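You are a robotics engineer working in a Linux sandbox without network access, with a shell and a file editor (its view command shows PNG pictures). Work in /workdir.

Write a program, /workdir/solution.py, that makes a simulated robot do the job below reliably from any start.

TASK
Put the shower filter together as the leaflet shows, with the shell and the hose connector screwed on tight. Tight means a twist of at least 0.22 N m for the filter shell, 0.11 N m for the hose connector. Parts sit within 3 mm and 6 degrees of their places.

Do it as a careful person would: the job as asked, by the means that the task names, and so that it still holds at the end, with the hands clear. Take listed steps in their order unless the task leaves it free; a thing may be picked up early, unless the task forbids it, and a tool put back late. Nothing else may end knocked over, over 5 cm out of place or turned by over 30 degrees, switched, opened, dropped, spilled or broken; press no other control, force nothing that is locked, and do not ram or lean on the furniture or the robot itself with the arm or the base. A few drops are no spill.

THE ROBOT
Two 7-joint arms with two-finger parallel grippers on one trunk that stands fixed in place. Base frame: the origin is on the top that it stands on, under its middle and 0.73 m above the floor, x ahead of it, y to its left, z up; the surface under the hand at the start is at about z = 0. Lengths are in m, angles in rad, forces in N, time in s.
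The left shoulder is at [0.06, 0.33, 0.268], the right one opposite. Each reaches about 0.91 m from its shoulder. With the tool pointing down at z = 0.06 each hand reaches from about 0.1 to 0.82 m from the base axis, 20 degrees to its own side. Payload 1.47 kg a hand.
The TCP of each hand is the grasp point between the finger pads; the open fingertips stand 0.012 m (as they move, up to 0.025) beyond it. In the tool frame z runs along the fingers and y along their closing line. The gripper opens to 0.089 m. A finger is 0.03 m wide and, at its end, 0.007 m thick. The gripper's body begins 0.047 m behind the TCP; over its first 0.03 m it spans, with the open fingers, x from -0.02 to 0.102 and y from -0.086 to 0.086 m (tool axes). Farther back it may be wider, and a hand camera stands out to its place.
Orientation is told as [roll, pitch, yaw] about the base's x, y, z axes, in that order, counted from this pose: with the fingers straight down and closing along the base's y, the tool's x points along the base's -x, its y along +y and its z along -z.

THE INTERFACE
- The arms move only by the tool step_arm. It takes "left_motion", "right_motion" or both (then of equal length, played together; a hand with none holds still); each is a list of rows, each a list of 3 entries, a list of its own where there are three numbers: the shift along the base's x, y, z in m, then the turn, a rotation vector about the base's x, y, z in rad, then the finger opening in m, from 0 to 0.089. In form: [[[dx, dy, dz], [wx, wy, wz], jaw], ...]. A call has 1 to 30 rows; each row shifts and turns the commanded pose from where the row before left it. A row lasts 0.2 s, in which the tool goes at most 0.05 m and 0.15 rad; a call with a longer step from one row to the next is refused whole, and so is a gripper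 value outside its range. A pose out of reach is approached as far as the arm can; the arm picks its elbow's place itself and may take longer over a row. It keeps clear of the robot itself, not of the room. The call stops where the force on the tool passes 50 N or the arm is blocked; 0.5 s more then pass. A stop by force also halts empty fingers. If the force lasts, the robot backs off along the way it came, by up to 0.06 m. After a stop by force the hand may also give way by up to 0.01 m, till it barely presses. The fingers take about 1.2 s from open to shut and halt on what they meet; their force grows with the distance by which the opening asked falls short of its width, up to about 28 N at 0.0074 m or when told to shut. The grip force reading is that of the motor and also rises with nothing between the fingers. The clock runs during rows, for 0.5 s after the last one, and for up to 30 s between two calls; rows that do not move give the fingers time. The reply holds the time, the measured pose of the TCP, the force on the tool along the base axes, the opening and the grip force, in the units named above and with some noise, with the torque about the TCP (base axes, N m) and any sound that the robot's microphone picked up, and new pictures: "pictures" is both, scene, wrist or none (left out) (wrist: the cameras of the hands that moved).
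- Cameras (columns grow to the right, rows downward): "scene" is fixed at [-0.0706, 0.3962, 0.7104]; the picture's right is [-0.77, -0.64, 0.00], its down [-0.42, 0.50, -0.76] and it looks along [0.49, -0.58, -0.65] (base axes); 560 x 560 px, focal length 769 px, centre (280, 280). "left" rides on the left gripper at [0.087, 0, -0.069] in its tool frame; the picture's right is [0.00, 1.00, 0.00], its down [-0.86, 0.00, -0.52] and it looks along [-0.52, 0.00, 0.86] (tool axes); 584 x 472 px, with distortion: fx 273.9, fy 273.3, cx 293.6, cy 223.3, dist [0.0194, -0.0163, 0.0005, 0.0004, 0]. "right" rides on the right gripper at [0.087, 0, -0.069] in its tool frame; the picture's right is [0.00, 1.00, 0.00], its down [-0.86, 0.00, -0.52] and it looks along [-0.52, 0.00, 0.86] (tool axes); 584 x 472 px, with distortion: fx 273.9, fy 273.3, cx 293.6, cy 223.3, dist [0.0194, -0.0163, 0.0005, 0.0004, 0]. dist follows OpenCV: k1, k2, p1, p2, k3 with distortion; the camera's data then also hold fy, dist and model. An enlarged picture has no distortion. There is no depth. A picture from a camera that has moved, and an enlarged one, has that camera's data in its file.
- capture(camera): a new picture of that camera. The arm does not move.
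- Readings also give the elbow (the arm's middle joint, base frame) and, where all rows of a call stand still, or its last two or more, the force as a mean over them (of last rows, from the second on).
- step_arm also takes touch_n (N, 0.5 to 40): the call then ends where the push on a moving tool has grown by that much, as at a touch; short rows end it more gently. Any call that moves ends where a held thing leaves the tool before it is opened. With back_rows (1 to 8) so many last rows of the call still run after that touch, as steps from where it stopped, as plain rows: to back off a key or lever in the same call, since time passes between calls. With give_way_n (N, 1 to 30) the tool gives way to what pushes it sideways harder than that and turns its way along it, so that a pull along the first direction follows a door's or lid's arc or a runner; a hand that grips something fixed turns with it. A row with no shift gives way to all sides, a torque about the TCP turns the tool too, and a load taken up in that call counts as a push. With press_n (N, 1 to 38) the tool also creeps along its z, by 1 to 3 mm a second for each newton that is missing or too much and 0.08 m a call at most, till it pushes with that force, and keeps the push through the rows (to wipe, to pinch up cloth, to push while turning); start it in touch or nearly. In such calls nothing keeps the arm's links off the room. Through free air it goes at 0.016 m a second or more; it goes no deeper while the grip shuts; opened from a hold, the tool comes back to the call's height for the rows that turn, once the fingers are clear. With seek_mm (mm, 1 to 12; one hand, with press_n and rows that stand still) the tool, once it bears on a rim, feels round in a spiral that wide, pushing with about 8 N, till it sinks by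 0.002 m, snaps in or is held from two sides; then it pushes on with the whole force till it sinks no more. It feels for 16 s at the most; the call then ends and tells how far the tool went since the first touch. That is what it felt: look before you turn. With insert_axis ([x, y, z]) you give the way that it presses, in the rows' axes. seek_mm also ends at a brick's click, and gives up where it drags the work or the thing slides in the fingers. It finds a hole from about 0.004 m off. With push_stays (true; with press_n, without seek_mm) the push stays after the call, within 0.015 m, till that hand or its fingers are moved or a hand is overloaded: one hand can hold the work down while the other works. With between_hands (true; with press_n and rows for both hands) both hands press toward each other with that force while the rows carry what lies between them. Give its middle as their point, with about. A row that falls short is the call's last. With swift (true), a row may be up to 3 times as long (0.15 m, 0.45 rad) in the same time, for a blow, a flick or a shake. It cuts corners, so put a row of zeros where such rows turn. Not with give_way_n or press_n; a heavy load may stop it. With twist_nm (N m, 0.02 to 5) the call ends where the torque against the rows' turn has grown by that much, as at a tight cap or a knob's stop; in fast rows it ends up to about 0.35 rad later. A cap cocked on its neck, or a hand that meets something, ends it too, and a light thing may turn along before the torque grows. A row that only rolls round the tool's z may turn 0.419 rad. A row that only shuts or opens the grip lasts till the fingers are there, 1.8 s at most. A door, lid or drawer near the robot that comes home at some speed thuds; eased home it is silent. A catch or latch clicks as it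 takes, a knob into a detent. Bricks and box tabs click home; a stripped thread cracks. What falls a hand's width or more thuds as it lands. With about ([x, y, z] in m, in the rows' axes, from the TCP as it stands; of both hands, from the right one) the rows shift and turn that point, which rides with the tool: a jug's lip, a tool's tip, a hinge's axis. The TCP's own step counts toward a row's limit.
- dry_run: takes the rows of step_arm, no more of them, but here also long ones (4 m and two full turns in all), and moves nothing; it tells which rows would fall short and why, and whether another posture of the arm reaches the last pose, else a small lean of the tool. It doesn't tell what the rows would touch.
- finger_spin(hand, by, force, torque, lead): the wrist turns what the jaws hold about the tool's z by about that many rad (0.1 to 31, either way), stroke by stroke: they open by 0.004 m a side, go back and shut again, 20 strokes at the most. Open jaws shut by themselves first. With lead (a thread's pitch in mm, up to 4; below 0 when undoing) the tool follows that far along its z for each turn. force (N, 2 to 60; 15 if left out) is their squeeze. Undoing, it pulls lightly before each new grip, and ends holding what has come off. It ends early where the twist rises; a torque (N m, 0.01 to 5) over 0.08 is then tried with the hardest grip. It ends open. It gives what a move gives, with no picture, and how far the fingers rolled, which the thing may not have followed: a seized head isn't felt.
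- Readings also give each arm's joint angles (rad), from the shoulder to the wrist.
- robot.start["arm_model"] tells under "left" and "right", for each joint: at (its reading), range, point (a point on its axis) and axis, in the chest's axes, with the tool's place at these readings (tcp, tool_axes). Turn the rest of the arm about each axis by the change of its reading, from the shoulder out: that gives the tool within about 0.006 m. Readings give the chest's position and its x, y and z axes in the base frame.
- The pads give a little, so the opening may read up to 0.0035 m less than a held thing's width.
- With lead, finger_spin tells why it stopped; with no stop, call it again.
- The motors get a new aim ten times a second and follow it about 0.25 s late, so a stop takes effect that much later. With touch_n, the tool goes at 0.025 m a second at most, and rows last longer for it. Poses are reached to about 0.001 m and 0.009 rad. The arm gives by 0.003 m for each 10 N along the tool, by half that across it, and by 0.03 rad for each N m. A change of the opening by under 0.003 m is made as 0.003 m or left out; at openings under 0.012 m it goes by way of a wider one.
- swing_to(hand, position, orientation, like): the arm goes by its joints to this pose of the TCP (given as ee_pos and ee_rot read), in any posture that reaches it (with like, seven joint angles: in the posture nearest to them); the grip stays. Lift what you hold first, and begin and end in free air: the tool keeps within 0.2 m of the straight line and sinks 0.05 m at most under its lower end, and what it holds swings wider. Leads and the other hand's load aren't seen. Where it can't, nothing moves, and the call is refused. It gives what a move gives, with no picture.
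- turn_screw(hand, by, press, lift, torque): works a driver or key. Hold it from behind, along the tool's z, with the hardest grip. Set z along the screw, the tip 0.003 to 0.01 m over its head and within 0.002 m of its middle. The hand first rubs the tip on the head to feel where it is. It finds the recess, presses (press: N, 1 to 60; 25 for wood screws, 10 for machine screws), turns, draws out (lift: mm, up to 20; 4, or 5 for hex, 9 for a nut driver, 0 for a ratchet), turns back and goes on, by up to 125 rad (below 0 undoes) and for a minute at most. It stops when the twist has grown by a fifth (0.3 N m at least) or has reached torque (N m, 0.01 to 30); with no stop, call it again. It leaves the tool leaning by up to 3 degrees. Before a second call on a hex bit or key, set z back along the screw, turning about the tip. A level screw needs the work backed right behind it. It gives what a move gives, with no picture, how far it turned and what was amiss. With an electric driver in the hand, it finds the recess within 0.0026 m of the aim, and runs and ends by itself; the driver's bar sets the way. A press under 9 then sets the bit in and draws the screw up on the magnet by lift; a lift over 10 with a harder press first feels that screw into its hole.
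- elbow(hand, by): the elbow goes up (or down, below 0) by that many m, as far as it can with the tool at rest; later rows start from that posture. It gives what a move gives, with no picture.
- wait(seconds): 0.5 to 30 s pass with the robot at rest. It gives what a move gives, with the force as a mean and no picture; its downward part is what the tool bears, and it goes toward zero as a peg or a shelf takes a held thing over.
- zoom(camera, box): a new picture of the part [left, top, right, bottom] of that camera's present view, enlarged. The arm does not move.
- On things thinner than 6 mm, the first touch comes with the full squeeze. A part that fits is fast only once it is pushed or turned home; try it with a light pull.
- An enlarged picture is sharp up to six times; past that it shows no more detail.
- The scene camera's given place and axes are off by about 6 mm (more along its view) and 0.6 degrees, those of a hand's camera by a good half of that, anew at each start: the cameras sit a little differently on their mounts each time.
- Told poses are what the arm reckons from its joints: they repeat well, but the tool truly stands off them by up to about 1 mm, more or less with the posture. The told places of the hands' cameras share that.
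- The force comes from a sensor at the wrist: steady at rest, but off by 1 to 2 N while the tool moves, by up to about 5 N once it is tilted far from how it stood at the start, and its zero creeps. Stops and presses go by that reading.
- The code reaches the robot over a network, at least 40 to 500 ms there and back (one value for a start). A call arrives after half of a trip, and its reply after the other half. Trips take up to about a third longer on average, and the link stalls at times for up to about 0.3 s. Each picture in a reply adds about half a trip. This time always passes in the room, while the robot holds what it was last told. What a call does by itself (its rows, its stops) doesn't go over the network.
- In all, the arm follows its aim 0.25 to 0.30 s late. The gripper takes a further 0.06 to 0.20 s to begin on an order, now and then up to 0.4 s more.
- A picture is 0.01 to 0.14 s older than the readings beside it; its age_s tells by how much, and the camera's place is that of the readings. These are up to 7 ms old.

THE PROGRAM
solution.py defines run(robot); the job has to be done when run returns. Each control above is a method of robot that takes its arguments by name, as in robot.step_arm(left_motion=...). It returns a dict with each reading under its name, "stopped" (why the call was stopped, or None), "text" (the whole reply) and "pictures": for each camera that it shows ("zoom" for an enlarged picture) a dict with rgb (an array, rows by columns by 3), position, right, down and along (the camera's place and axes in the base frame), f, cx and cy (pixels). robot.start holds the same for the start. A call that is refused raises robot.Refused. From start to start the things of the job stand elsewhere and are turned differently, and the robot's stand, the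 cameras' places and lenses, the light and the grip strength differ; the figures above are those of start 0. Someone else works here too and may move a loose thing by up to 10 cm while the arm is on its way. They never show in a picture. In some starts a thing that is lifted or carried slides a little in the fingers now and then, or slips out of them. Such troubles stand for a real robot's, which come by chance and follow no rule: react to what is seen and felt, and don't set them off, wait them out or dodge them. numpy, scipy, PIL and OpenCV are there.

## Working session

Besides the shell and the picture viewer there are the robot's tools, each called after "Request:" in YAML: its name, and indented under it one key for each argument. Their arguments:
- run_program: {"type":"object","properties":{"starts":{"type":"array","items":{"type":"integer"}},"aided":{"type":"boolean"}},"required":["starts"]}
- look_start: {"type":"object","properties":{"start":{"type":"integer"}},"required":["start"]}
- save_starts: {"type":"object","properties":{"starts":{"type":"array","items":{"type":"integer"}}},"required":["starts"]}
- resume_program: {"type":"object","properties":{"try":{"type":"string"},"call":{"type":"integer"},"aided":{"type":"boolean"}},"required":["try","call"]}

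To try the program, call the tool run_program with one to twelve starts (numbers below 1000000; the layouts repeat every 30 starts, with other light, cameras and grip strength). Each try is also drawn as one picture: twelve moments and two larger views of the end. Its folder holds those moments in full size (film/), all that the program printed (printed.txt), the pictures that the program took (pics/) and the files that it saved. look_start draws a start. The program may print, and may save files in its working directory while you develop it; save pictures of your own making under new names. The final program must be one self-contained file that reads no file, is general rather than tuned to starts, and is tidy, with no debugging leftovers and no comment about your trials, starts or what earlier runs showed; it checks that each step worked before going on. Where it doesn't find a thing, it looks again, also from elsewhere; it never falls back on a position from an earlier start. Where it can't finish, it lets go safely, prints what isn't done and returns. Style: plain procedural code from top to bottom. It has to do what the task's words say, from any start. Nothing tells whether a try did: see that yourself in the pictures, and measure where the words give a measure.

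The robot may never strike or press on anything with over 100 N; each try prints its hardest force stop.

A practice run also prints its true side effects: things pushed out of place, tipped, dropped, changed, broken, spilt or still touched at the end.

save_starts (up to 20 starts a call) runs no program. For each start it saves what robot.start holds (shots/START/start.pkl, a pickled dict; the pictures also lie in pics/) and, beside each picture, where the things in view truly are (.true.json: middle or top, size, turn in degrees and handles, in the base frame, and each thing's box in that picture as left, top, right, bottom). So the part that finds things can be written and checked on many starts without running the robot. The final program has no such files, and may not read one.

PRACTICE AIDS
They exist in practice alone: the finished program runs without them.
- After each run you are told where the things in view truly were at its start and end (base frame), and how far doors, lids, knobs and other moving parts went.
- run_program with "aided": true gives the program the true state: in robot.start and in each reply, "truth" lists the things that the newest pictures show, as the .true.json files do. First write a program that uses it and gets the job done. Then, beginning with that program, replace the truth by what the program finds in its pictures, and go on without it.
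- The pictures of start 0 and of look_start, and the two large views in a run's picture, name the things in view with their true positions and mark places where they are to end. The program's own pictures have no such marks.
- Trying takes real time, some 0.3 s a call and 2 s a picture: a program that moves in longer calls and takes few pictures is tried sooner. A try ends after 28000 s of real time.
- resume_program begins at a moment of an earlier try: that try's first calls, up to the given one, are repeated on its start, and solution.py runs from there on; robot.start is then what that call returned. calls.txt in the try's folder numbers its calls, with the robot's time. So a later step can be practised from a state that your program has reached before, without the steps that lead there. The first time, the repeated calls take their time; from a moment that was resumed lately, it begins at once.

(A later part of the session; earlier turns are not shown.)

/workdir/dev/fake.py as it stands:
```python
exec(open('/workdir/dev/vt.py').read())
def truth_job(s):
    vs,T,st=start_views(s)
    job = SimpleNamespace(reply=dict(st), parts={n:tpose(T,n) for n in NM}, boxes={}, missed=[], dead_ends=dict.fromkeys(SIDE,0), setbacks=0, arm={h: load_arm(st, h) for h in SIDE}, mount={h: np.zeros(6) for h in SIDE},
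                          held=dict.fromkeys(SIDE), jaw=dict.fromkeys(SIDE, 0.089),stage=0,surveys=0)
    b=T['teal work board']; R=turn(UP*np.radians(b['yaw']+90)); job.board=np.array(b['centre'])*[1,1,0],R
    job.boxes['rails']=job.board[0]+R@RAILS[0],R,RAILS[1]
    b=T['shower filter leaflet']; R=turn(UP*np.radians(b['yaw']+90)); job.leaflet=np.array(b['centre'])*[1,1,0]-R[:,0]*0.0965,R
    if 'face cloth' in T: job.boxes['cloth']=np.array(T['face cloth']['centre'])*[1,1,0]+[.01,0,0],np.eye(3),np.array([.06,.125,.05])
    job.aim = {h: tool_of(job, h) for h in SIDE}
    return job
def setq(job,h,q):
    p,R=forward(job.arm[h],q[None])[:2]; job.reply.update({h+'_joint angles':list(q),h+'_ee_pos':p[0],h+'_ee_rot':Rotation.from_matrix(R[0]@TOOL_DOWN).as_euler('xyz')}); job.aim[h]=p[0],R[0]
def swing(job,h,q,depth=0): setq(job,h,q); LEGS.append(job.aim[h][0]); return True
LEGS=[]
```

```bash
cd /workdir && cat src/[a-z]_*.py > solution.py && python -c "import ast;ast.parse(open('solution.py').read())" && cat dev/shim.py | head -80; dev/ev 052_start103 500 760 | cut -c1-220 | head -90
```

```text
# ======== development shim
import builtins, functools, pickle, time, traceback, os
NM={'cup':'filter cup','strainer':'strainer','cartridge':'pleated cartridge','ring':'sealing ring','shell':'filter shell','connector':'hose connector'}
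D=SimpleNamespace(T={},depth=0,t=0,n=0,job=None,calls=0,views=[])
def L(*a):
    with open('log.txt','a') as f: builtins.print('%4d %3.0f'%(D.calls,D.t),' '*D.depth+' '.join(str(x) for x in a),file=f)
def F(v,k=1000,n=1): return '['+' '.join('%.*f'%(n,x*k) for x in v)+']'
def print(*a): builtins.print(*a); L('PRINT',*a)
def TR(n):
    x=D.T.get(NM[n.split()[0]])
    return '%s%s y%d t%d'%(n[:4],F(x['centre'],n=0),x['yaw'],x['tilt']) if x else ''
class Logged:
    def __init__(s,r): s.r=r; s.start=r.start; s.Refused=r.Refused
    def __getattr__(s,name):
        def call(**k):
            try: r=getattr(s.r,name)(**k)
            except s.r.Refused as e: D.calls+=1; L('REFUSED',name,str(e)[:200]); raise
            D.t=r.get('t',D.t); D.calls+=1; t=r.get('truth')
            if t: D.T.update({x['name']:x for x in (t if isinstance(t,list) else t['things'])})
            if name in('zoom','capture'): return r
            h=k.get('hand') or ('left' if 'left_motion' in k else 'right')
            ex=[l[:260] for l in r['text'].split('\n') if not l.startswith(('t:','left_','right_','chest','left joints','right joints'))]
            ex=[e.split('; the commanded pose')[0].replace('the force on the tool changed by as much as was asked','TOUCH') for e in ex]
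            op=' '.join('%s=%.2g'%(a[:5],b) for a,b in k.items() if a.endswith(('_n','_nm','_mm')))
            j=D.job; tr=[TR(n) for n in ORDER[j.stage:][:1]+['cup']] if j and (op or r[h+'_grasp_force']>5) else []
            L('.'+name[:5],h[0],op,F(r[h+'_ee_pos']),F(r[h+'_ee_rot'],1,2),'F'+F(r[h+'_wrist_force'],1),'M'+F(r[h+'_moment'],1,2),'w%.1f g%.0f'%(r[h+'_gripper_width']*1000,r[h+'_grasp_force']),*tr,*ex)
            return r
        return call
def traced(name):
    f=globals()[name]
    def g(*a,**k):
        L(name,*[x if isinstance(x,str) else '%.3g'%x for x in a if isinstance(x,(str,float,int))]); D.depth+=1; t=time.process_time()
        if name in SNAP: pickle.dump({k:{a:b for a,b in v.items() if a!='pictures'} if k=='reply' else v for k,v in vars(D.job).items() if k!='robot'},open('job_%d_%s.pkl'%(D.calls,name),'wb'))
        try: r=f(*a,**k)
        finally: D.depth-=1
        if isinstance(r,(float,np.floating)) or r is False or time.process_time()-t>4 and name in('travel','free_grasps','find_parts'): L(name,'->',r if np.isscalar(r) else '','cpu %.1f'%(time.process_time()-t))
        return r
    globals()[name]=g
SNAP=('add_part','tighten','run_down','seat_ring','let_go','take','put_on')
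for n in 'survey calibrate take set_down put_on press_home press_on centre_ring seat_ring run_down tighten add_part let_go check_hold examine travel find_parts free_grasps'.split(): traced(n)
def PS(name,pose):
    x=D.T.get(NM[name.split()[0]]); base=name.split()[0]
    return F(pose[0])+' tilt %.1f'%np.degrees(angle(pose[1],UP))+(' err'+F(middle(base,pose)-x['centre'])+' t%d'%x['tilt'] if x else '')
def draw(view,bodies,tag,others={}):
    im=(np.exp(view['log'])-19.5).clip(0,255).astype(np.uint8)[...,::-1].copy()
    D.n+=1; fn='v%04d_%d_%s'%(D.calls,D.n,tag.replace(' ','_'))
    pickle.dump(dict({k:view[k] for k in('size','f','centre','place','axes','tool','jaw')},mount=view['mount'].copy(),cast=view['cast'].copy(),png=cv2.imencode('.png',im)[1],bodies=bodies,others=others,truth=dict(D.T)),open(fn+'.pkl','wb'))
    for n,p in bodies.items():
        for u in seen_edges(n,p,view,{**others,**bodies},0.003)[1]: cv2.circle(im,(int(u[0]*16),int(u[1]*16)),16,(255,0,255),-1,cv2.LINE_AA,4)
    cv2.imwrite(fn+'.jpg',im)
_refine,_search,_find_parts,_new_job,_run,_calibrate=refine,search,find_parts,new_job,run,calibrate
def refine(job,name,poses,views,reach):
    r,p=_refine(job,name,poses,views,reach); L('SEE',name,'%.2f'%r,len(views),PS(name,p))
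    for v in views: draw(v,{name:p},name,besides(job,name))
    return r,p
def search(name,poses,views,others,reach,*a):
    r,p=_search(name,poses,views,others,reach,*a)
    if reach==0.003:
        L('HELD',name,'%.2f'%r,PS(name,p),'d'+F((p[0]-poses[0][0])@views[0]['tool'][1]),'was',PS(name,poses[0])); draw(views[0],{name:p},'held '+name)
    return r,p
def find_parts(job,views,guesses):
    found=_find_parts(job,views,guesses)
    L('CAST',*[F(v['cast'],1,2) for v in views[::2]])
    for n,p in found.items(): L('FOUND',n,PS(n,p))
    for v in views: draw(v,found,'survey')
    return found
def calibrate(job,hand):
    _calibrate(job,hand); L('MOUNT',F(job.mount[hand]),*[n+PS(n,p) for n,p in job.parts.items()][:0])
def new_job(robot):
    D.job=_new_job(robot); return D.job
def run(robot):
    try: MAIN(Logged(robot))
    except Exception: L(traceback.format_exc()); raise
    finally: L('END cpu %.0f'%time.process_time(),'rss',__import__('resource').getrusage(0).ru_maxrss//1024)
MAIN=_run
 501 952 PRINT The shell is tightened with 0.44 N m.
 505 960 take connector
 514 975 SEE connector 0.56 1 [428.5 -3.4 10.0] tilt 0.0 err[-0.5 0.6 -0.5] t0
 515 975 SEE cup with shell 0.74 1 [313.8 -25.1 10.0] tilt 0.0 err[-2.2 -0.1 0.0] t0
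 517 980 .step_ r touch=4 [428.6 -3.6 37.1] [2.62] F[0.2 -0.7 0.5] M[0.11 0.04 0.01] w44.4 g0 conn[429 -4 28] y36 t0 cup[316 -25 38] y-15 t0
 520 983 HELD connector 0.58 [428.8 -3.7 60.9] tilt 1.2 err[-0.0 0.0 1.4] t0 d[0.3 0.7 -1.5] was [428.9 -2.9 59.4] tilt 0.0 err[-0.1 1.1 -0.1] t0
 524 990 .step_ r touch=3 [391.3 -206.0 63.1] [0.01 1.17 2.58] F[-0.1 0.2 1.2] M[0.08 0.13 0.00] w0.0 g14 conn[369 -191 28] y72 t180 cup[316 -25 38] y
 526 993 STATE tipped connector
 534 1002 FOUND cup with shell [312.9 -24.6 10.1] tilt 0.3 err[-3.0 0.4 0.1] t0
 534 1002 FOUND connector [358.0 -190.1 15.2] tilt 20.6 err[-4.8 0.2 3.6] t180
 534 1002 add_part connector
 534 1002 take connector
 538 1019 SEE connector 0.16 1 [355.1 -190.8 15.8] tilt 24.8 err[-6.6 0.1 3.7] t180
 541 1022 SEE connector 0.19 2 [355.9 -188.4 16.3] tilt 25.7 err[-5.6 2.3 4.1] t180
 541 1022 PRINT Trying again: the connector is not where it was seen.
 553 1032 FOUND cup with shell [312.8 -24.1 10.1] tilt 0.4 err[-3.0 0.9 0.1] t0
 553 1032 FOUND connector [358.5 -189.1 15.1] tilt 20.4 err[-4.4 1.0 3.5] t180
 553 1032 add_part connector
 553 1032 take connector
 557 1050 SEE connector 0.17 1 [355.9 -189.1 15.6] tilt 21.8 err[-6.7 1.0 3.9] t180
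 560 1053 SEE connector 0.18 2 [355.7 -186.7 15.6] tilt 23.4 err[-6.4 3.4 3.6] t180
 560 1053 PRINT Trying again: the connector is not where it was seen.
 572 1064 FOUND cup with shell [313.4 -23.9 10.0] tilt 0.1 err[-2.6 1.1 0.0] t0
 572 1064 FOUND connector [359.5 -186.3 15.2] tilt 20.8 err[-3.9 2.0 3.6] t180
 572 1064 add_part connector
 572 1064 take connector
 576 1092 SEE connector 0.22 1 [355.0 -186.8 15.9] tilt 25.9 err[-6.9 1.4 3.6] t180
 579 1096 SEE connector 0.18 2 [355.4 -183.3 16.3] tilt 28.3 err[-6.0 4.3 3.7] t180
 579 1096 PRINT Trying again: the connector is not where it was seen.
 591 1106 FOUND cup with shell [313.0 -24.6 10.1] tilt 0.3 err[-2.9 0.4 0.1] t0
 591 1106 FOUND connector [322.6 -32.3 112.6] tilt 4.3 err[-45.6 157.6 102.1] t180
 591 1106 add_part connector
 591 1106 take connector
 595 1125 SEE connector 0.22 1 [324.2 -33.1 113.0] tilt 3.5 err[-43.9 157.3 102.4] t180
 598 1128 SEE connector 0.16 2 [334.2 -26.6 112.9] tilt 4.1 err[-34.1 163.3 102.4] t180
 598 1128 PRINT Trying again: the connector is not where it was seen.
 610 1139 FOUND cup with shell [310.3 -24.9 10.3] tilt 0.7 err[-5.7 0.5 0.3] t0
 610 1139 FOUND connector [368.3 -206.0 31.8] tilt 114.2 err[-6.3 -30.0 -3.4] t180
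 610 1139 calibrate right
 613 1156 SEE cup with shell 0.83 1 [312.5 -24.4 10.0] tilt 0.0 err[-3.5 0.6 0.0] t0
 615 1159 SEE cup with shell 0.80 1 [312.6 -25.0 10.0] tilt 0.0 err[-3.4 0.0 0.0] t0
 617 1161 SEE cup with shell 0.85 1 [317.4 -27.7 10.0] tilt 0.0 err[1.4 -2.7 0.0] t0
 619 1164 SEE cup with shell 0.83 1 [317.7 -26.6 10.0] tilt 0.0 err[1.7 -1.6 0.0] t0
 621 1167 SEE cup with shell 0.88 1 [316.5 -23.6 10.0] tilt 0.0 err[0.5 1.4 0.0] t0
 623 1168 SEE cup with shell 0.85 1 [317.1 -21.5 10.0] tilt 0.0 err[1.1 3.5 0.0] t0
 623 1168 MOUNT [-3.3 -0.1 5.5 10.3 3.4 -0.2]
 623 1168 add_part connector
 623 1168 take connector
 626 1175 SEE connector 0.02 1 [368.6 -207.0 10.0] tilt 0.0 err[-0.4 -16.0 -0.5] t180
 629 1178 SEE connector 0.13 2 [375.2 -190.9 16.1] tilt 21.7 err[-0.1 -1.5 4.4] t180
 629 1178 PRINT Trying again: the connector is not where it was seen.
 641 1190 FOUND cup with shell [314.2 -25.6 10.0] tilt 0.1 err[-1.9 -0.6 0.0] t0
 641 1190 FOUND connector [362.8 -185.6 14.2] tilt 16.6 err[-3.6 1.2 3.0] t180
 641 1190 add_part connector
 641 1190 take connector
 645 1222 SEE connector 0.19 1 [361.3 -180.5 15.0] tilt 18.5 err[-4.4 6.1 3.6] t180
 648 1225 SEE connector 0.15 2 [364.8 -180.9 15.5] tilt 20.4 err[-0.9 5.0 3.9] t180
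 648 1225 PRINT Trying again: the connector is not where it was seen.
 660 1235 FOUND cup with shell [314.0 -26.0 10.1] tilt 0.2 err[-1.9 -1.0 0.1] t0
 660 1235 FOUND connector [320.5 -29.8 123.7] tilt 20.2 err[-45.0 156.3 112.1] t180
 660 1235 add_part connector
 660 1235 take connector
 664 1255 SEE connector 0.09 1 [335.8 -35.2 123.5] tilt 19.1 err[-30.4 150.8 112.0] t180
 667 1258 SEE connector 0.13 2 [342.4 -32.2 124.8] tilt 25.5 err[-24.4 151.6 112.6] t180
 667 1258 PRINT Trying again: the connector is not where it was seen.
 679 1269 FOUND cup with shell [313.8 -25.4 10.1] tilt 0.4 err[-2.1 -0.5 0.1] t0
 679 1269 FOUND connector [322.1 -34.9 112.7] tilt 3.3 err[-46.8 155.1 102.1] t180
 679 1269 add_part connector
 679 1269 take connector
 683 1287 SEE connector 0.23 1 [323.5 -31.3 113.1] tilt 5.5 err[-44.8 158.2 102.5] t180
 686 1290 SEE connector 0.15 2 [333.5 -26.7 111.8] tilt 3.9 err[-35.3 163.2 101.2] t180
 686 1290 PRINT Trying again: the connector is not where it was seen.
 698 1300 FOUND cup with shell [314.0 -25.5 10.0] tilt 0.1 err[-2.0 -0.5 0.0] t0
 698 1300 FOUND connector [362.3 -185.0 15.1] tilt 20.5 err[-2.9 1.2 3.5] t180
 698 1300 add_part connector
 698 1300 take connector
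 702 1331 SEE connector 0.22 1 [356.8 -178.9 15.0] tilt 25.3 err[-7.0 6.7 2.8] t180
 705 1334 SEE connector 0.18 2 [364.5 -181.1 14.9] tilt 20.9 err[-2.2 4.1 3.3] t180
 705 1334 PRINT Trying again: the connector is not where it was seen.
 717 1344 FOUND cup with shell [310.6 -25.8 10.3] tilt 0.8 err[-5.4 -0.4 0.3] t0
 717 1344 FOUND connector [355.8 -193.8 15.5] tilt 22.0 err[-6.7 -2.2 3.7] t180
 717 1344 calibrate right
 720 1364 SEE cup with shell 0.81 1 [312.1 -24.4 10.0] tilt 0.0 err[-3.9 0.6 0.0] t0
 722 1367 SEE cup with shell 0.80 1 [312.7 -24.9 10.0] tilt 0.0 err[-3.3 0.1 0.0] t0
 724 1369 SEE cup with shell 0.83 1 [317.6 -28.0 10.0] tilt 0.0 err[1.6 -3.0 0.0] t0
 726 1372 SEE cup with shell 0.83 1 [317.8 -26.7 10.0] tilt 0.0 err[1.8 -1.7 0.0] t0
 728 1375 SEE cup with shell 0.88 1 [316.3 -23.6 10.0] tilt 0.0 err[0.3 1.4 0.0] t0
 730 1376 SEE cup with shell 0.85 1 [316.2 -21.9 10.0] tilt 0.0 err[0.2 3.1 0.0] t0
 730 1376 MOUNT [-3.1 0.8 5.8 14.0 2.2 0.5]
 730 1376 add_part connector
```

Request:
run_program:
  starts: [210,211,212,213,214,215,216,217]

```text
start 210: the program ran to its end; ended at 831 s after 393 calls; force stops 0; side effects: none; picture: runs/053_start210/film.png
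truly, at the start (base frame, m): filter cup middle [0.338, 0.105, 0.033], turned 127.0 degrees; strainer middle [0.197, -0.094, 0.035], turned 89.0 degrees; pleated cartridge middle [0.41, -0.116, 0.039], turned 171.0 degrees; sealing ring middle [0.236, -0.28, 0.02], turned -95.0 degrees; filter shell middle [0.429, -0.207, 0.045], turned 177.0 degrees; hose connector middle [0.487, -0.005, 0.013], turned 124.0 degrees; face cloth middle [0.462, 0.393, 0.018], its own corners [[0.519, 0.395, 0.003], [0.496, 0.291, 0.018], [0.442, 0.271, 0.029], [0.519, 0.509, 0.003]], 29% lying open; teal work board middle [0.302, -0.16, 0.009], turned -95.0 degrees; shower filter leaflet middle [0.6, -0.173, 0.133], turned -90.0 degrees
truly, at the end (base frame, m): filter cup middle [0.276, -0.002, 0.038], turned 79.0 degrees; pleated cartridge middle [0.278, -0.002, 0.071], turned 134.0 degrees; sealing ring middle [0.276, -0.002, 0.053], turned -132.0 degrees; filter shell middle [0.276, -0.002, 0.09], turned 135.0 degrees; hose connector middle [0.276, -0.002, 0.13], turned 114.0 degrees; face cloth middle [0.462, 0.393, 0.018], its own corners [[0.519, 0.395, 0.003], [0.496, 0.291, 0.018], [0.442, 0.271, 0.029], [0.519, 0.509, 0.003]], 29% lying open
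The shell is tightened with 0.43 N m.
The connector is tightened with 0.22 N m.
The filter is put together.

start 211: the program ran to its end; ended at 912 s after 410 calls; force stops 0; side effects: none; picture: runs/053_start211/film.png
truly, at the start (base frame, m): filter cup middle [0.286, -0.003, 0.038], turned 12.0 degrees; strainer middle [0.137, 0.036, 0.035], turned -12.0 degrees; pleated cartridge middle [0.322, 0.176, 0.039], turned -94.0 degrees; sealing ring middle [0.203, -0.106, 0.02], turned -94.0 degrees; filter shell middle [0.362, -0.111, 0.045], turned 50.0 degrees; hose connector middle [0.357, 0.102, 0.028], turned 127.0 degrees; shower filter leaflet middle [0.551, 0.086, 0.133], turned -91.0 degrees; teal work board middle [0.267, 0.015, 0.009], turned -94.0 degrees; face cloth middle [0.412, 0.543, 0.018], its own corners [[0.47, 0.545, 0.003], [0.446, 0.441, 0.018], [0.392, 0.421, 0.029], [0.469, 0.659, 0.003]], 29% lying open
truly, at the end (base frame, m): filter cup middle [0.29, 0.002, 0.038], turned 19.0 degrees; pleated cartridge middle [0.29, 0.003, 0.071], turned -86.0 degrees; sealing ring middle [0.29, 0.001, 0.053], turned -91.0 degrees; filter shell middle [0.29, 0.002, 0.09], turned 102.0 degrees; hose connector middle [0.29, 0.002, 0.13], turned -86.0 degrees; face cloth middle [0.412, 0.543, 0.018], its own corners [[0.47, 0.545, 0.003], [0.446, 0.441, 0.018], [0.392, 0.421, 0.029], [0.469, 0.659, 0.003]], 29% lying open
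The shell is tightened with 0.48 N m.
The connector is tightened with 0.26 N m.
The filter is put together.

start 212: the program ran to its end; ended at 954 s after 470 calls; force stops 0; side effects: none; picture: runs/053_start212/film.png
truly, at the start (base frame, m): filter cup middle [0.384, 0.183, 0.038], turned -21.0 degrees; strainer middle [0.24, 0.099, 0.035], turned -135.0 degrees; pleated cartridge middle [0.439, -0.044, 0.039], turned -1.0 degrees; sealing ring middle [0.24, -0.18, 0.02], turned -93.0 degrees; filter shell middle [0.407, -0.159, 0.045], turned 42.0 degrees; hose connector middle [0.372, -0.001, 0.028], turned 144.0 degrees; teal work board middle [0.302, -0.058, 0.009], turned -93.0 degrees; shower filter leaflet middle [0.593, -0.039, 0.133], turned -92.0 degrees; face cloth middle [0.462, 0.493, 0.018], its own corners [[0.52, 0.495, 0.003], [0.496, 0.391, 0.018], [0.442, 0.371, 0.029], [0.519, 0.609, 0.003]], 29% lying open
truly, at the end (base frame, m): filter cup middle [0.254, -0.028, 0.038], turned 149.0 degrees; strainer middle [0.254, -0.028, 0.059], turned 41.0 degrees; pleated cartridge middle [0.253, -0.028, 0.071], turned -165.0 degrees; sealing ring middle [0.254, -0.029, 0.053], turned 86.0 degrees; filter shell middle [0.254, -0.028, 0.09], turned -146.0 degrees; hose connector middle [0.254, -0.028, 0.13], turned 62.0 degrees; face cloth middle [0.462, 0.493, 0.018], its own corners [[0.52, 0.495, 0.003], [0.496, 0.391, 0.018], [0.442, 0.371, 0.029], [0.519, 0.609, 0.003]], 29% lying open
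Trying again: the left arm was stopped on its way (stopped (left hand): the held thing left the tool; the commanded pose is now the measured one).
Trying again: the cup did not come up with the hand.
Trying again: the cartridge is not in the hand as it should be.
The shell is tightened with 0.39 N m.
Trying again: the connector did not come up with the hand.
The connector is tightened with 0.22 N m.
The filter is put together.

start 213: the program ran to its end; ended at 721 s after 382 calls; force stops 0; side effects: none; picture: runs/053_start213/film.png
truly, at the start (base frame, m): filter cup middle [0.318, 0.032, 0.038], turned 3.0 degrees; strainer middle [0.17, 0.157, 0.035], turned 68.0 degrees; pleated cartridge middle [0.376, 0.163, 0.039], turned -25.0 degrees; sealing ring middle [0.245, -0.05, 0.02], turned -91.0 degrees; filter shell middle [0.374, -0.13, 0.045], turned -80.0 degrees; hose connector middle [0.437, 0.1, 0.028], turned -144.0 degrees; shower filter leaflet middle [0.587, 0.127, 0.133], turned -86.0 degrees; teal work board middle [0.303, 0.074, 0.009], turned -91.0 degrees; face cloth middle [0.462, 0.593, 0.018], its own corners [[0.52, 0.595, 0.003], [0.496, 0.491, 0.018], [0.442, 0.471, 0.029], [0.519, 0.709, 0.003]], 29% lying open
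truly, at the end (base frame, m): filter cup middle [0.32, 0.032, 0.038], turned 171.0 degrees; pleated cartridge middle [0.32, 0.032, 0.071], turned 143.0 degrees; sealing ring middle [0.32, 0.032, 0.053], turned 78.0 degrees; filter shell middle [0.32, 0.032, 0.09], turned 83.0 degrees; hose connector middle [0.32, 0.032, 0.13], turned -34.0 degrees; face cloth middle [0.462, 0.593, 0.018], its own corners [[0.52, 0.595, 0.003], [0.496, 0.491, 0.018], [0.442, 0.471, 0.029], [0.519, 0.709, 0.003]], 29% lying open
The shell is tightened with 0.45 N m.
The connector is tightened with 0.24 N m.
The filter is put together.

start 214: the program ran to its end; ended at 990 s after 463 calls; force stops 0; side effects: none; picture: runs/053_start214/film.png
truly, at the start (base frame, m): filter cup middle [0.322, 0.019, 0.038], turned 75.0 degrees; strainer middle [0.278, 0.204, 0.035], turned 157.0 degrees; pleated cartridge middle [0.412, -0.081, 0.039], turned 155.0 degrees; sealing ring middle [0.263, -0.14, 0.02], turned -90.0 degrees; filter shell middle [0.418, -0.159, 0.045], turned 170.0 degrees; hose connector middle [0.452, -0.019, 0.028], turned -162.0 degrees; shower filter leaflet middle [0.593, 0.001, 0.133], turned -89.0 degrees; teal work board middle [0.318, -0.014, 0.009], turned -90.0 degrees
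truly, at the end (base frame, m): filter cup middle [0.327, 0.019, 0.038], turned -127.0 degrees; strainer middle [0.328, 0.02, 0.059], turned -41.0 degrees; pleated cartridge middle [0.328, 0.02, 0.072], turned -47.0 degrees; sealing ring middle [0.327, 0.019, 0.053], turned 71.0 degrees; filter shell middle [0.327, 0.019, 0.09], turned 65.0 degrees; hose connector middle [0.327, 0.019, 0.13], turned 97.0 degrees; face cloth middle [0.462, 0.543, 0.018], its own corners [[0.52, 0.545, 0.003], [0.496, 0.441, 0.018], [0.442, 0.421, 0.029], [0.519, 0.659, 0.003]], 29% lying open
Trying again: the fingers did not close on the strainer.
Trying again: the right arm was stopped on its way (stopped (right hand): the held thing left the tool; the commanded pose is now the measured one).
Trying again: the shell cannot be set straight on the cup.
The shell is tightened with 0.44 N m.
The connector is tightened with 0.24 N m.
The filter is put together.

start 215: the program ran to its end; ended at 748 s after 366 calls; force stops 0; side effects: none; picture: runs/053_start215/film.png
truly, at the start (base frame, m): filter cup middle [0.24, 0.066, 0.038], turned 100.0 degrees; strainer middle [0.146, 0.12, 0.035], turned -85.0 degrees; pleated cartridge middle [0.359, 0.252, 0.039], turned -65.0 degrees; sealing ring middle [0.224, -0.037, 0.02], turned -89.0 degrees; filter shell middle [0.39, -0.125, 0.045], turned 103.0 degrees; hose connector middle [0.387, 0.191, 0.028], turned -3.0 degrees; shower filter leaflet middle [0.544, 0.032, 0.133], turned -91.0 degrees; teal work board middle [0.278, 0.089, 0.009], turned -89.0 degrees; face cloth middle [0.412, 0.593, 0.018], its own corners [[0.47, 0.595, 0.003], [0.446, 0.491, 0.018], [0.392, 0.471, 0.029], [0.469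, 0.709, 0.003]], 29% lying open
truly, at the end (base frame, m): filter cup middle [0.316, 0.052, 0.038], turned 119.0 degrees; pleated cartridge middle [0.315, 0.052, 0.071], turned -60.0 degrees; sealing ring middle [0.316, 0.052, 0.053], turned -80.0 degrees; filter shell middle [0.316, 0.052, 0.09], turned -165.0 degrees; hose connector middle [0.316, 0.052, 0.13], turned -86.0 degrees; face cloth middle [0.412, 0.593, 0.018], its own corners [[0.47, 0.595, 0.003], [0.446, 0.491, 0.018], [0.392, 0.471, 0.029], [0.469, 0.709, 0.003]], 29% lying open
The shell is tightened with 0.43 N m.
The connector is tightened with 0.25 N m.
The filter is put together.

start 216: the program ran to its end; ended at 902 s after 411 calls; force stops 0; side effects: none; picture: runs/053_start216/film.png
truly, at the start (base frame, m): filter cup middle [0.307, -0.005, 0.038], turned 101.0 degrees; strainer middle [0.198, -0.002, 0.035], turned -31.0 degrees; pleated cartridge middle [0.391, -0.071, 0.039], turned 171.0 degrees; sealing ring middle [0.219, -0.172, 0.02], turned -95.0 degrees; filter shell middle [0.387, -0.256, 0.045], turned -39.0 degrees; hose connector middle [0.392, -0.134, 0.028], turned 94.0 degrees; shower filter leaflet middle [0.594, -0.004, 0.133], turned -89.0 degrees; teal work board middle [0.285, -0.052, 0.009], turned -95.0 degrees
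truly, at the end (base frame, m): filter cup middle [0.311, -0.008, 0.038], turned 127.0 degrees; strainer middle [0.31, -0.008, 0.059], turned -4.0 degrees; pleated cartridge middle [0.31, -0.008, 0.071], turned -160.0 degrees; sealing ring middle [0.311, -0.008, 0.053], turned -68.0 degrees; filter shell middle [0.311, -0.008, 0.09], turned -133.0 degrees; hose connector middle [0.311, -0.008, 0.13], turned -124.0 degrees; face cloth middle [0.462, 0.493, 0.018], its own corners [[0.52, 0.495, 0.003], [0.496, 0.391, 0.018], [0.442, 0.371, 0.029], [0.519, 0.609, 0.003]], 29% lying open
Trying again: the shell is not in the hand as it should be.
The shell is tightened with 0.51 N m.
The connector is tightened with 0.27 N m.
The filter is put together.

start 217: the program ran to its end; ended at 705 s after 327 calls; force stops 0; side effects: none; picture: runs/053_start217/film.png
truly, at the start (base frame, m): filter cup middle [0.308, -0.118, 0.038], turned -101.0 degrees; strainer middle [0.178, -0.022, 0.035], turned -125.0 degrees; pleated cartridge middle [0.368, 0.115, 0.039], turned 124.0 degrees; sealing ring middle [0.255, -0.213, 0.02], turned -86.0 degrees; filter shell middle [0.388, -0.284, 0.045], turned 75.0 degrees; hose connector middle [0.403, -0.052, 0.028], turned 79.0 degrees; shower filter leaflet middle [0.592, -0.122, 0.133], turned -90.0 degrees; teal work board middle [0.302, -0.084, 0.009], turned -86.0 degrees
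truly, at the end (base frame, m): filter cup middle [0.31, -0.116, 0.038], turned 20.0 degrees; pleated cartridge middle [0.309, -0.115, 0.071], turned -115.0 degrees; sealing ring middle [0.31, -0.116, 0.053], turned 40.0 degrees; filter shell middle [0.31, -0.116, 0.09], turned -169.0 degrees; hose connector middle [0.31, -0.116, 0.13], turned -109.0 degrees; face cloth middle [0.462, 0.443, 0.018], its own corners [[0.519, 0.445, 0.003], [0.496, 0.342, 0.018], [0.442, 0.321, 0.029], [0.519, 0.56, 0.003]], 29% lying open
The shell is tightened with 0.38 N m.
The connector is tightened with 0.25 N m.
The filter is put together.
```

View /workdir/runs/053_start212/film.png

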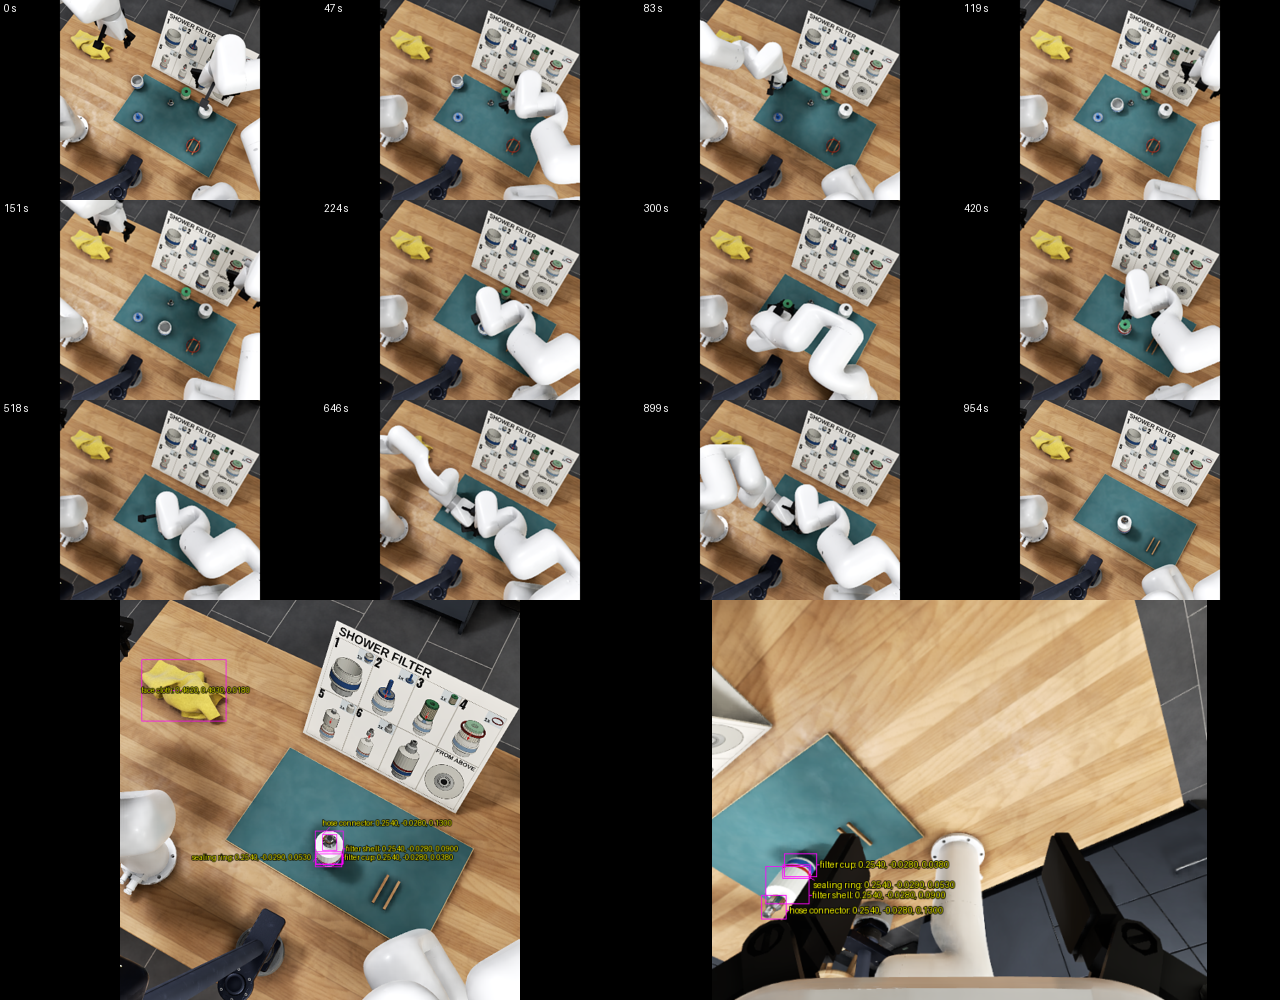

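```bash
cd /workdir && cp solution.py dev/solution_053.py && ls runs/052_start103/ | grep -E "v05[3-6].*jpg"; cat dev/tip.py; cat dev/mont.py; ls dev; df -h . | tail -1
```

```text
v0534_139_survey.jpg
v0534_140_survey.jpg
v0534_141_survey.jpg
v0534_142_survey.jpg
v0538_143_connector.jpg
v0541_144_connector.jpg
v0541_145_connector.jpg
v0553_146_survey.jpg
v0553_147_survey.jpg
v0553_148_survey.jpg
v0553_149_survey.jpg
v0557_150_connector.jpg
v0560_151_connector.jpg
v0560_152_connector.jpg
# practice state: each part is first laid on its side somewhere, to exercise the pick-up of lying parts
_add_part=add_part; TIPPED=set()
def tip(job,name):
    if name in TIPPED: return
    rng=np.random.default_rng(int(abs(job.board[0][0])*1e6)+len(TIPPED)); hand=take(job,name); TIPPED.add(name)
    def ways():
        for _ in range(3000):
            spot=np.array([rng.uniform(0.18,0.45),rng.uniform(-0.3,0.25),0]); spot[2]=ground(job,spot)
            b=rng.uniform(0,6.3); axis=direction(b,0 if name=='ring' else rng.choice([-1.15,1.15]))
            pose=spot+UP*(rest_height(name,axis)+0.012)-axis*HEIGHT[name]/2,axis; tool=tool_for(job,hand,pose,b)
            if room_distance(job,surface(name,pose,0.01)[0]).min()>0.015 and hand_clearance(job,tool,loose_jaw(name))>0.008: yield [shifted(tool,UP*0.05),tool]
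    _,tool=reach_first(job,hand,ways()); move(job,hand,tool,0.005,touch_n=3); release(job,hand)
    L('STATE tipped',name); survey(job)
def add_part(job,name):
    tip(job,'cup'); tip(job,name); _add_part(job,name)
MOST_SETBACKS=30
def print(*a): L('PRINT',*a); (builtins.print(*a) if 'Trying' not in a[0] else None)
import sys
from PIL import Image, ImageDraw
# mont.py out cols scale files...
out,cols,sc=sys.argv[1],int(sys.argv[2]),float(sys.argv[3]); fs=sys.argv[4:]
ims=[Image.open(f).convert('RGB') for f in fs]
ims=[i.resize((int(i.width*sc),int(i.height*sc)),Image.LANCZOS) for i in ims]
w=max(i.width for i in ims);h=max(i.height for i in ims)
M=Image.new('RGB',(w*cols,h*((len(ims)+cols-1)//cols)))
for k,i in enumerate(ims):
    ImageDraw.Draw(i).text((2,2),'/'.join(fs[k].split('/')[-2:]),fill=(255,0,255))
    M.paste(i,(w*(k%cols),h*(k//cols)))
M.save(out)
cast.py
colstat.py
dims.py
ed.py
ev
exp1.py
exp2.py
exp3.py
exp4.py
exp5.py
fake.py
kin.py
lg
lib0.py
lib1.py
mk.sh
mont.py
mover.py
moves.py
rel.py
res.py
ringstat.py
ringsum.sh
ringtest.py
shim.py
solution_053.py
sum.sh
tcol.py
tdet.py
texam.py
tfetch.py
tguess.py
tip.py
tring.py
tspots.py
tsurvey.py
vt.py
/dev/vda        252G  7.3G   74G   9% /
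```

```bash
cd /workdir && python dev/mont.py /tmp/m.png 3 0.6 runs/052_start103/v0538_143_connector.jpg runs/052_start103/v0541_145_connector.jpg runs/052_start103/v0557_150_connector.jpg $(ls runs/052_start103/v0626_*connector.jpg runs/052_start103/v0514_*connector.jpg runs/052_start103/v0595_*connector.jpg)
```

```text
(no output)
```

View /tmp/m.png

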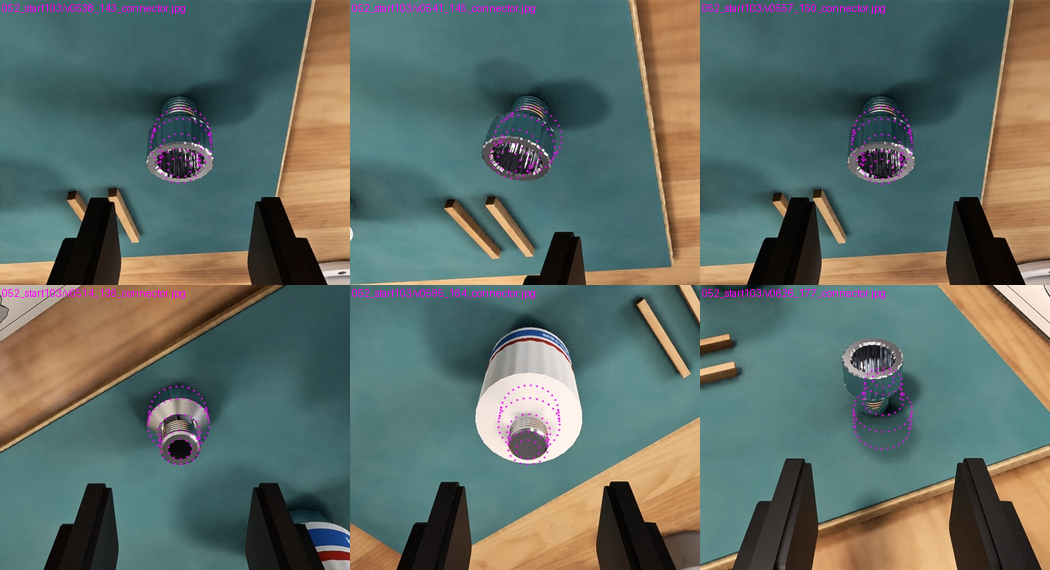

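```bash
cd /workdir && cat dev/texam.py dev/ed.py dev/tfetch.py; dev/ev 052_start102 500 1048 | cut -c1-200 | head -90
```

```text
# texam.py k n runs: redo two-view examinations of parts that do not stand
exec(open('dev/vt.py').read())
import os
i=0
for d in sys.argv[3:]:
    g={}
    for f in sorted(glob.glob(d+'/v*.pkl')):
        b=os.path.basename(f)[:-4].split('_')
        if b[2] not in('survey','held'): g.setdefault((int(b[0][1:]),' '.join(b[2:])),[]).append(f)
    jobs=sorted((int(f.split('job_')[1].split('_')[0]),f) for f in glob.glob(d+'/job_*.pkl')); job=loadjob(jobs[-1][1])
    for (c,n),fs in g.items():
        if len(fs)!=2: continue
        T=pickle.load(open(fs[1],'rb'))['truth'][NM[n.split()[0]]]
        if T['tilt']<30: continue
        i+=1
        if i%int(sys.argv[2])!=int(sys.argv[1]): continue
        views=[loadv(f) for f in fs]; job.parts=dict(views[0]['others']); job.held=dict.fromkeys(SIDE)
        r,p=refine(job,n,resting_poses(job,n,np.array(T['centre'])+[0.006,-0.004,0]),views,0.027)
        print(d[5:],c,n,'%.2f'%r,'t%.0f/%d'%(np.degrees(angle(p[1],UP)),T['tilt']),(middle(n.split()[0],p)-T['centre'])*1000,flush=True)
def sub(f,*pairs):
    f='/workdir/src/'+f+'.py'; s=open(f).read()
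    for a,b in zip(pairs[::2],pairs[1::2]):
        assert s.count(a)==1,(s.count(a),a)
        s=s.replace(a,b)
    open(f,'w').write(s)
def func(f,name,new):
    import re
    f='/workdir/src/'+f+'.py'; s=open(f).read()
    i=s.index('def '+name+'('); m=re.search(r'\n\n\n|\n*\Z',s[i:])
    s=s[:i]+new.strip('\n')+s[i+m.start():] if new else s[:i]+s[i+m.end():]
    open(f,'w').write(s)
# kinematic test of standing parts up
exec(open('/workdir/dev/fake.py').read())
def step(job,hand,shift=(0,0,0),spin=(0,0,0),rows=1,**o):
    tool=job.aim[hand][0]+shift,turn(spin)@job.aim[hand][1]
    q,miss=solve(job.arm[hand],joints_of(job,hand)[None],tool,12); setq(job,hand,q[0])
def grip(job,hand,jaw):
    job.jaw[hand]=jaw; job.reply[hand+'_gripper_width']=w=jaw if jaw else WIDTH[CUR]; return w
def check_hold(*a): pass
def examine_neighbours(*a): pass
def calibrate(*a): pass
def examine(job,hand,name):
    p=job.parts[name]; t=angle(p[1],UP); c=middle(name,p)
    ax=UP if t<0.62 else -UP if t>2.8 else direction(np.arctan2(p[1][1],p[1][0]),min(lying_tilts(name),key=lambda x:abs(x-t)))
    c[2]=ground(job,c)+rest_height(name,ax); job.parts[name]=c-ax*HEIGHT[name]/2,ax
_sd=set_down
def set_down(job,hand):
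    n=job.held[hand][0]; l=angle(job.held[hand][1][1],-UP)*np.sign(job.held[hand][1][1][0]); _sd(job,hand); p=job.parts[n]
    H.append('%s%.2f>%.2f@%d'%(hand[0],l,angle(p[1],UP),np.degrees(np.arctan2(p[1][1],p[1][0]))))
for k in range(int(sys.argv[1]),int(sys.argv[2])):
    rng=np.random.default_rng(k); s=int(rng.integers(30)); job=truth_job(s); job.setbacks=0
    CUR=name=(sys.argv[3:] or ['connector','shell','cartridge','shell','cup'])[k%(len(sys.argv[3:]) or 5)]
    if name!='cup':
        job.stage=ORDER.index(name)
        for n in ['cup']+ORDER[:job.stage]: del job.parts[n]
        job.parts[STAGES[job.stage]]=np.array([0.285,0.0,0.01]),UP
        for n in ORDER[job.stage+1:]:
            if np.linalg.norm(job.parts[n][0]-cup_of(job)[0])<0.08: del job.parts[n]
    while 1:
        ax=direction(rng.uniform(0,6.28),rng.choice(lying_tilts(name))) if rng.random()<0.85 or name in('strainer','cartridge') else -UP
        c=np.array([rng.uniform(0.15,0.5),rng.uniform(-0.35,0.3),0]); c[2]=ground(job,c)+rest_height(name,ax)
        if room_distance(job,surface(name,(c-ax*HEIGHT[name]/2,ax),0.005)[0],[name]).min()>0 and abs(board_margin(job,c))>0.025: break
    job.parts[name]=c-ax*HEIGHT[name]/2,ax; H=[]; t=time.time(); res='FAIL'
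    for job.setbacks in (0,2):
        try:
            let_go(job); set_cup(job) if name=='cup' else fetch(job,name); res='ok'; break
        except Setback as e: H.append(str(e)[4:30])
    print(k,s,name,(c*1000).round(),'ax%d/%.1f'%(np.degrees(np.arctan2(ax[1],ax[0])),angle(ax,UP)),res,*H,'%.0fs'%(time.time()-t),flush=True)
 501 1082 SEE shell 0.78 1 [241.2 -61.9 55.1] tilt 0.2 err[0.2 -0.7 -1.4] t0
 504 1086 SEE shell 0.78 2 [241.4 -61.7 55.5] tilt 0.2 err[0.4 -0.6 -1.0] t0
 509 1100 .step_ l touch=4 [248.4 -9.7 55.2] [-0.01 1.22 1.44] F[0.2 0.4 0.7] M[0.05 -0.02 -0.09] w88.7 g0 shel[241 -61 91] y-131 t0 cup[241 -61 38] y
 510 1102 .step_ l touch=4 [242.8 -51.5 39.9] [-0.00 1.22 1.44] F[0.4 0.3 0.8] M[0.06 -0.02 -0.11] w88.7 g0 shel[241 -61 91] y-131 t0 cup[241 -61 38] 
 511 1104 tighten shell
 513 1108 SEE shell 0.73 1 [241.9 -61.1 55.2] tilt 0.4 err[-0.1 -0.4 -1.3] t0
 516 1113 SEE shell 0.75 2 [241.9 -61.0 55.1] tilt 0.2 err[-0.1 -0.2 -1.4] t0
 519 1120 .step_ r touch=4 [242.1 -61.6 99.4] [1.64] F[0.4 0.1 -0.4] M[-0.03 0.05 0.00] w72.5 g0 shel[242 -61 91] y-131 t0 cup[242 -61 38] y-165 t0
 523 1125 PRINT The shell is tightened with 0.46 N m.
 530 1136 take connector
 537 1148 SEE connector 0.54 1 [362.9 -36.9 10.0] tilt 0.0 err[-0.1 0.1 -0.5] t0
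 538 1148 SEE cup with shell 0.77 1 [241.3 -61.3 10.0] tilt 0.0 err[-0.7 -0.3 0.0] t0
 540 1154 .step_ r touch=4 [362.9 -37.2 37.6] [2.62] F[0.5 -0.2 -0.3] M[0.03 0.07 0.00] w43.5 g0 conn[363 -37 28] y-168 t0 cup[242 -61 38] y-165 t0
 543 1157 HELD connector 0.59 [363.1 -36.6 59.9] tilt 0.9 err[0.3 0.3 0.4] t0 d[-0.2 0.2 -0.6] was [363.4 -36.6 59.3] tilt 0.1 err[0.4 0.4 -0.2] t0
 545 1164 .step_ r touch=3 [260.5 234.2 37.9] [0.00 1.14 -2.60] F[-0.2 -0.1 -1.2] M[0.04 -0.08 0.03] w29.6 g28 conn[269 239 34] y-84 t66 cup[242 -61 3
 547 1167 STATE tipped connector
 556 1179 FOUND cup with shell [241.6 -62.4 10.1] tilt 0.3 err[-0.3 -1.3 0.1] t0
 556 1179 FOUND connector [268.6 238.7 18.6] tilt 107.9 err[0.4 -1.4 0.3] t109
 556 1179 add_part connector
 556 1179 take connector
 561 1212 SEE connector 0.37 1 [269.7 237.3 15.0] tilt 103.1 err[0.6 -2.4 -2.0] t109
 564 1216 SEE connector 0.36 2 [269.3 237.8 15.8] tilt 104.0 err[0.2 -1.8 -1.5] t109
 564 1216 PRINT Trying again: the left hand finds no free way to its work.
 577 1231 FOUND cup with shell [241.3 -62.3 10.1] tilt 0.3 err[-0.6 -1.2 0.1] t0
 577 1231 FOUND connector [268.7 239.3 18.5] tilt 107.6 err[-0.0 -0.1 0.2] t109
 577 1231 add_part connector
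 577 1231 take connector
 582 1268 SEE connector 0.34 1 [269.6 237.0 15.1] tilt 104.1 err[0.6 -2.6 -2.2] t109
 585 1272 SEE connector 0.35 2 [269.3 237.6 15.9] tilt 104.4 err[0.2 -1.9 -1.4] t109
 585 1272 PRINT Trying again: the left hand finds no free way to its work.
 598 1288 FOUND cup with shell [241.3 -62.4 10.1] tilt 0.2 err[-0.6 -1.4 0.1] t0
 598 1288 FOUND connector [268.6 239.0 18.7] tilt 108.0 err[0.1 -0.7 0.3] t109
 598 1288 add_part connector
 598 1288 take connector
 603 1324 SEE connector 0.32 1 [269.3 237.0 15.1] tilt 104.3 err[0.3 -2.5 -2.2] t109
 606 1328 SEE connector 0.35 2 [269.1 237.7 15.0] tilt 105.0 err[-0.1 -1.4 -2.5] t109
 606 1328 PRINT Trying again: the left hand finds no free way to its work.
 619 1345 FOUND cup with shell [241.7 -62.5 10.1] tilt 0.3 err[-0.3 -1.4 0.1] t0
 619 1345 FOUND connector [268.6 239.0 18.9] tilt 108.3 err[0.0 -0.6 0.4] t109
 619 1345 add_part connector
 619 1345 take connector
 633 1390 SEE connector 0.35 1 [269.4 237.3 14.8] tilt 103.9 err[-0.1 -1.4 -2.4] t109
 636 1394 SEE connector 0.36 2 [269.0 237.8 14.7] tilt 104.3 err[-0.4 -1.1 -2.6] t109
 636 1394 PRINT Trying again: the left hand finds no free way to its work.
 649 1410 FOUND cup with shell [242.0 -58.3 10.3] tilt 0.8 err[-0.1 3.1 0.3] t0
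 649 1410 FOUND connector [252.8 -64.7 112.8] tilt 4.2 err[-1.3 -295.6 117.3] t109
 649 1410 calibrate right
 652 1444 SEE cup with shell 0.82 1 [244.9 -62.4 10.0] tilt 0.0 err[2.9 -1.4 0.0] t0
 654 1447 SEE cup with shell 0.84 1 [244.0 -58.0 10.0] tilt 0.0 err[2.0 3.0 0.0] t0
 657 1451 SEE cup with shell 0.83 1 [242.2 -58.4 10.0] tilt 0.0 err[0.2 2.6 0.0] t0
 662 1458 SEE cup with shell 0.78 1 [238.4 -61.0 10.0] tilt 0.0 err[-3.6 0.0 0.0] t0
 664 1462 SEE cup with shell 0.87 1 [238.6 -64.0 10.0] tilt 0.0 err[-3.4 -3.0 0.0] t0
 666 1464 SEE cup with shell 0.82 1 [239.7 -63.6 10.0] tilt 0.0 err[-2.3 -2.6 0.0] t0
 666 1464 MOUNT [3.1 0.9 4.9 3.1 -0.5 -1.6]
 666 1464 add_part connector
 666 1464 take connector
 670 1471 SEE connector 0.21 1 [237.4 -58.4 111.2] tilt 4.0 err[-18.7 -288.8 115.7] t109
 673 1475 SEE connector 0.17 2 [246.9 -59.1 123.0] tilt 24.9 err[-15.5 -289.1 125.9] t109
 673 1475 PRINT Trying again: the connector is not where it was seen.
 685 1490 FOUND cup with shell [241.3 -62.0 10.1] tilt 0.2 err[-0.6 -0.9 0.1] t0
 685 1490 FOUND connector [267.4 240.4 18.6] tilt 107.8 err[-1.1 0.7 0.2] t109
 685 1490 add_part connector
 685 1490 take connector
 686 1520 calibrate left
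 688 1524 SEE cup with shell 0.86 1 [242.1 -61.2 10.0] tilt 0.0 err[0.1 -0.2 -0.0] t0
 690 1527 SEE cup with shell 0.84 1 [241.2 -61.2 10.0] tilt 0.0 err[-0.8 -0.2 -0.0] t0
 692 1530 SEE cup with shell 0.83 1 [241.3 -60.2 10.0] tilt 0.0 err[-0.7 0.8 -0.0] t0
 694 1532 SEE cup with shell 0.80 1 [241.8 -59.5 10.0] tilt 0.0 err[-0.2 1.5 -0.0] t0
 696 1536 SEE cup with shell 0.81 1 [243.1 -59.7 10.0] tilt 0.0 err[1.1 1.3 -0.0] t0
 698 1538 SEE cup with shell 0.80 1 [243.1 -59.9 10.0] tilt 0.0 err[1.1 1.1 -0.0] t0
 698 1538 MOUNT [-1.4 -1.0 -1.1 -1.6 5.1 3.2]
 704 1550 SEE connector 0.36 1 [269.5 237.1 14.5] tilt 103.0 err[0.4 -2.4 -2.4] t109
 707 1554 SEE connector 0.34 2 [269.0 237.9 15.7] tilt 103.4 err[-0.1 -1.6 -1.3] t109
 707 1554 PRINT Trying again: the left hand finds no free way to its work.
 720 1569 FOUND cup with shell [241.3 -62.0 10.1] tilt 0.3 err[-0.6 -0.9 0.1] t0
 720 1569 FOUND connector [268.1 239.8 18.3] tilt 106.9 err[-0.9 0.7 0.2] t109
 720 1569 add_part connector
 720 1569 take connector
 725 1603 SEE connector 0.35 1 [269.3 237.1 15.2] tilt 104.0 err[0.2 -2.4 -2.0] t109
 728 1607 SEE connector 0.35 2 [269.0 237.7 16.4] tilt 103.7 err[-0.0 -1.9 -0.7] t109
 730 1614 .step_ l touch=4 [269.7 238.4 33.9] [-0.00 0.01 -2.54] F[-0.4 0.4 0.8] M[-0.09 -0.05 -0.02] w43.5 g0 conn[255 230 13] y-35 t109 cup[242 -61 
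 732 1617 PRINT Trying again: the connector did not come up with the hand.
 745 1633 FOUND cup with shell [241.6 -62.0 10.1] tilt 0.2 err[-0.4 -0.9 0.1] t0
 745 1633 FOUND connector [259.6 267.7 17.3] tilt 101.7 err[-0.1 -0.5 0.8] t109
 745 1633 add_part connector
 745 1633 take connector
 749 1667 SEE connector 0.47 1 [261.7 266.7 19.7] tilt 109.2 err[0.9 -0.4 1.0] t109
 752 1671 SEE connector 0.46 2 [261.7 266.5 20.4] tilt 109.8 err[0.9 -0.5 1.5] t109
 754 1676 .step_ l touch=4 [253.9 250.3 35.8] [-0.01 1.02 -2.00] F[-0.7 0.6 1.1] M[-0.19 0.02 -0.14] w44.4 g0 conn[254 252 13] y-39 t109 cup[242 -61 3
 757 1680 HELD connector 0.59 [260.6 266.4 68.5] tilt 103.2 err[-0.3 -1.2 0.6] t109 d[-2.5 -0.6 0.4] was [261.6 267.1 70.9] tilt 109.8 err[0.8 0.1 1.0
```

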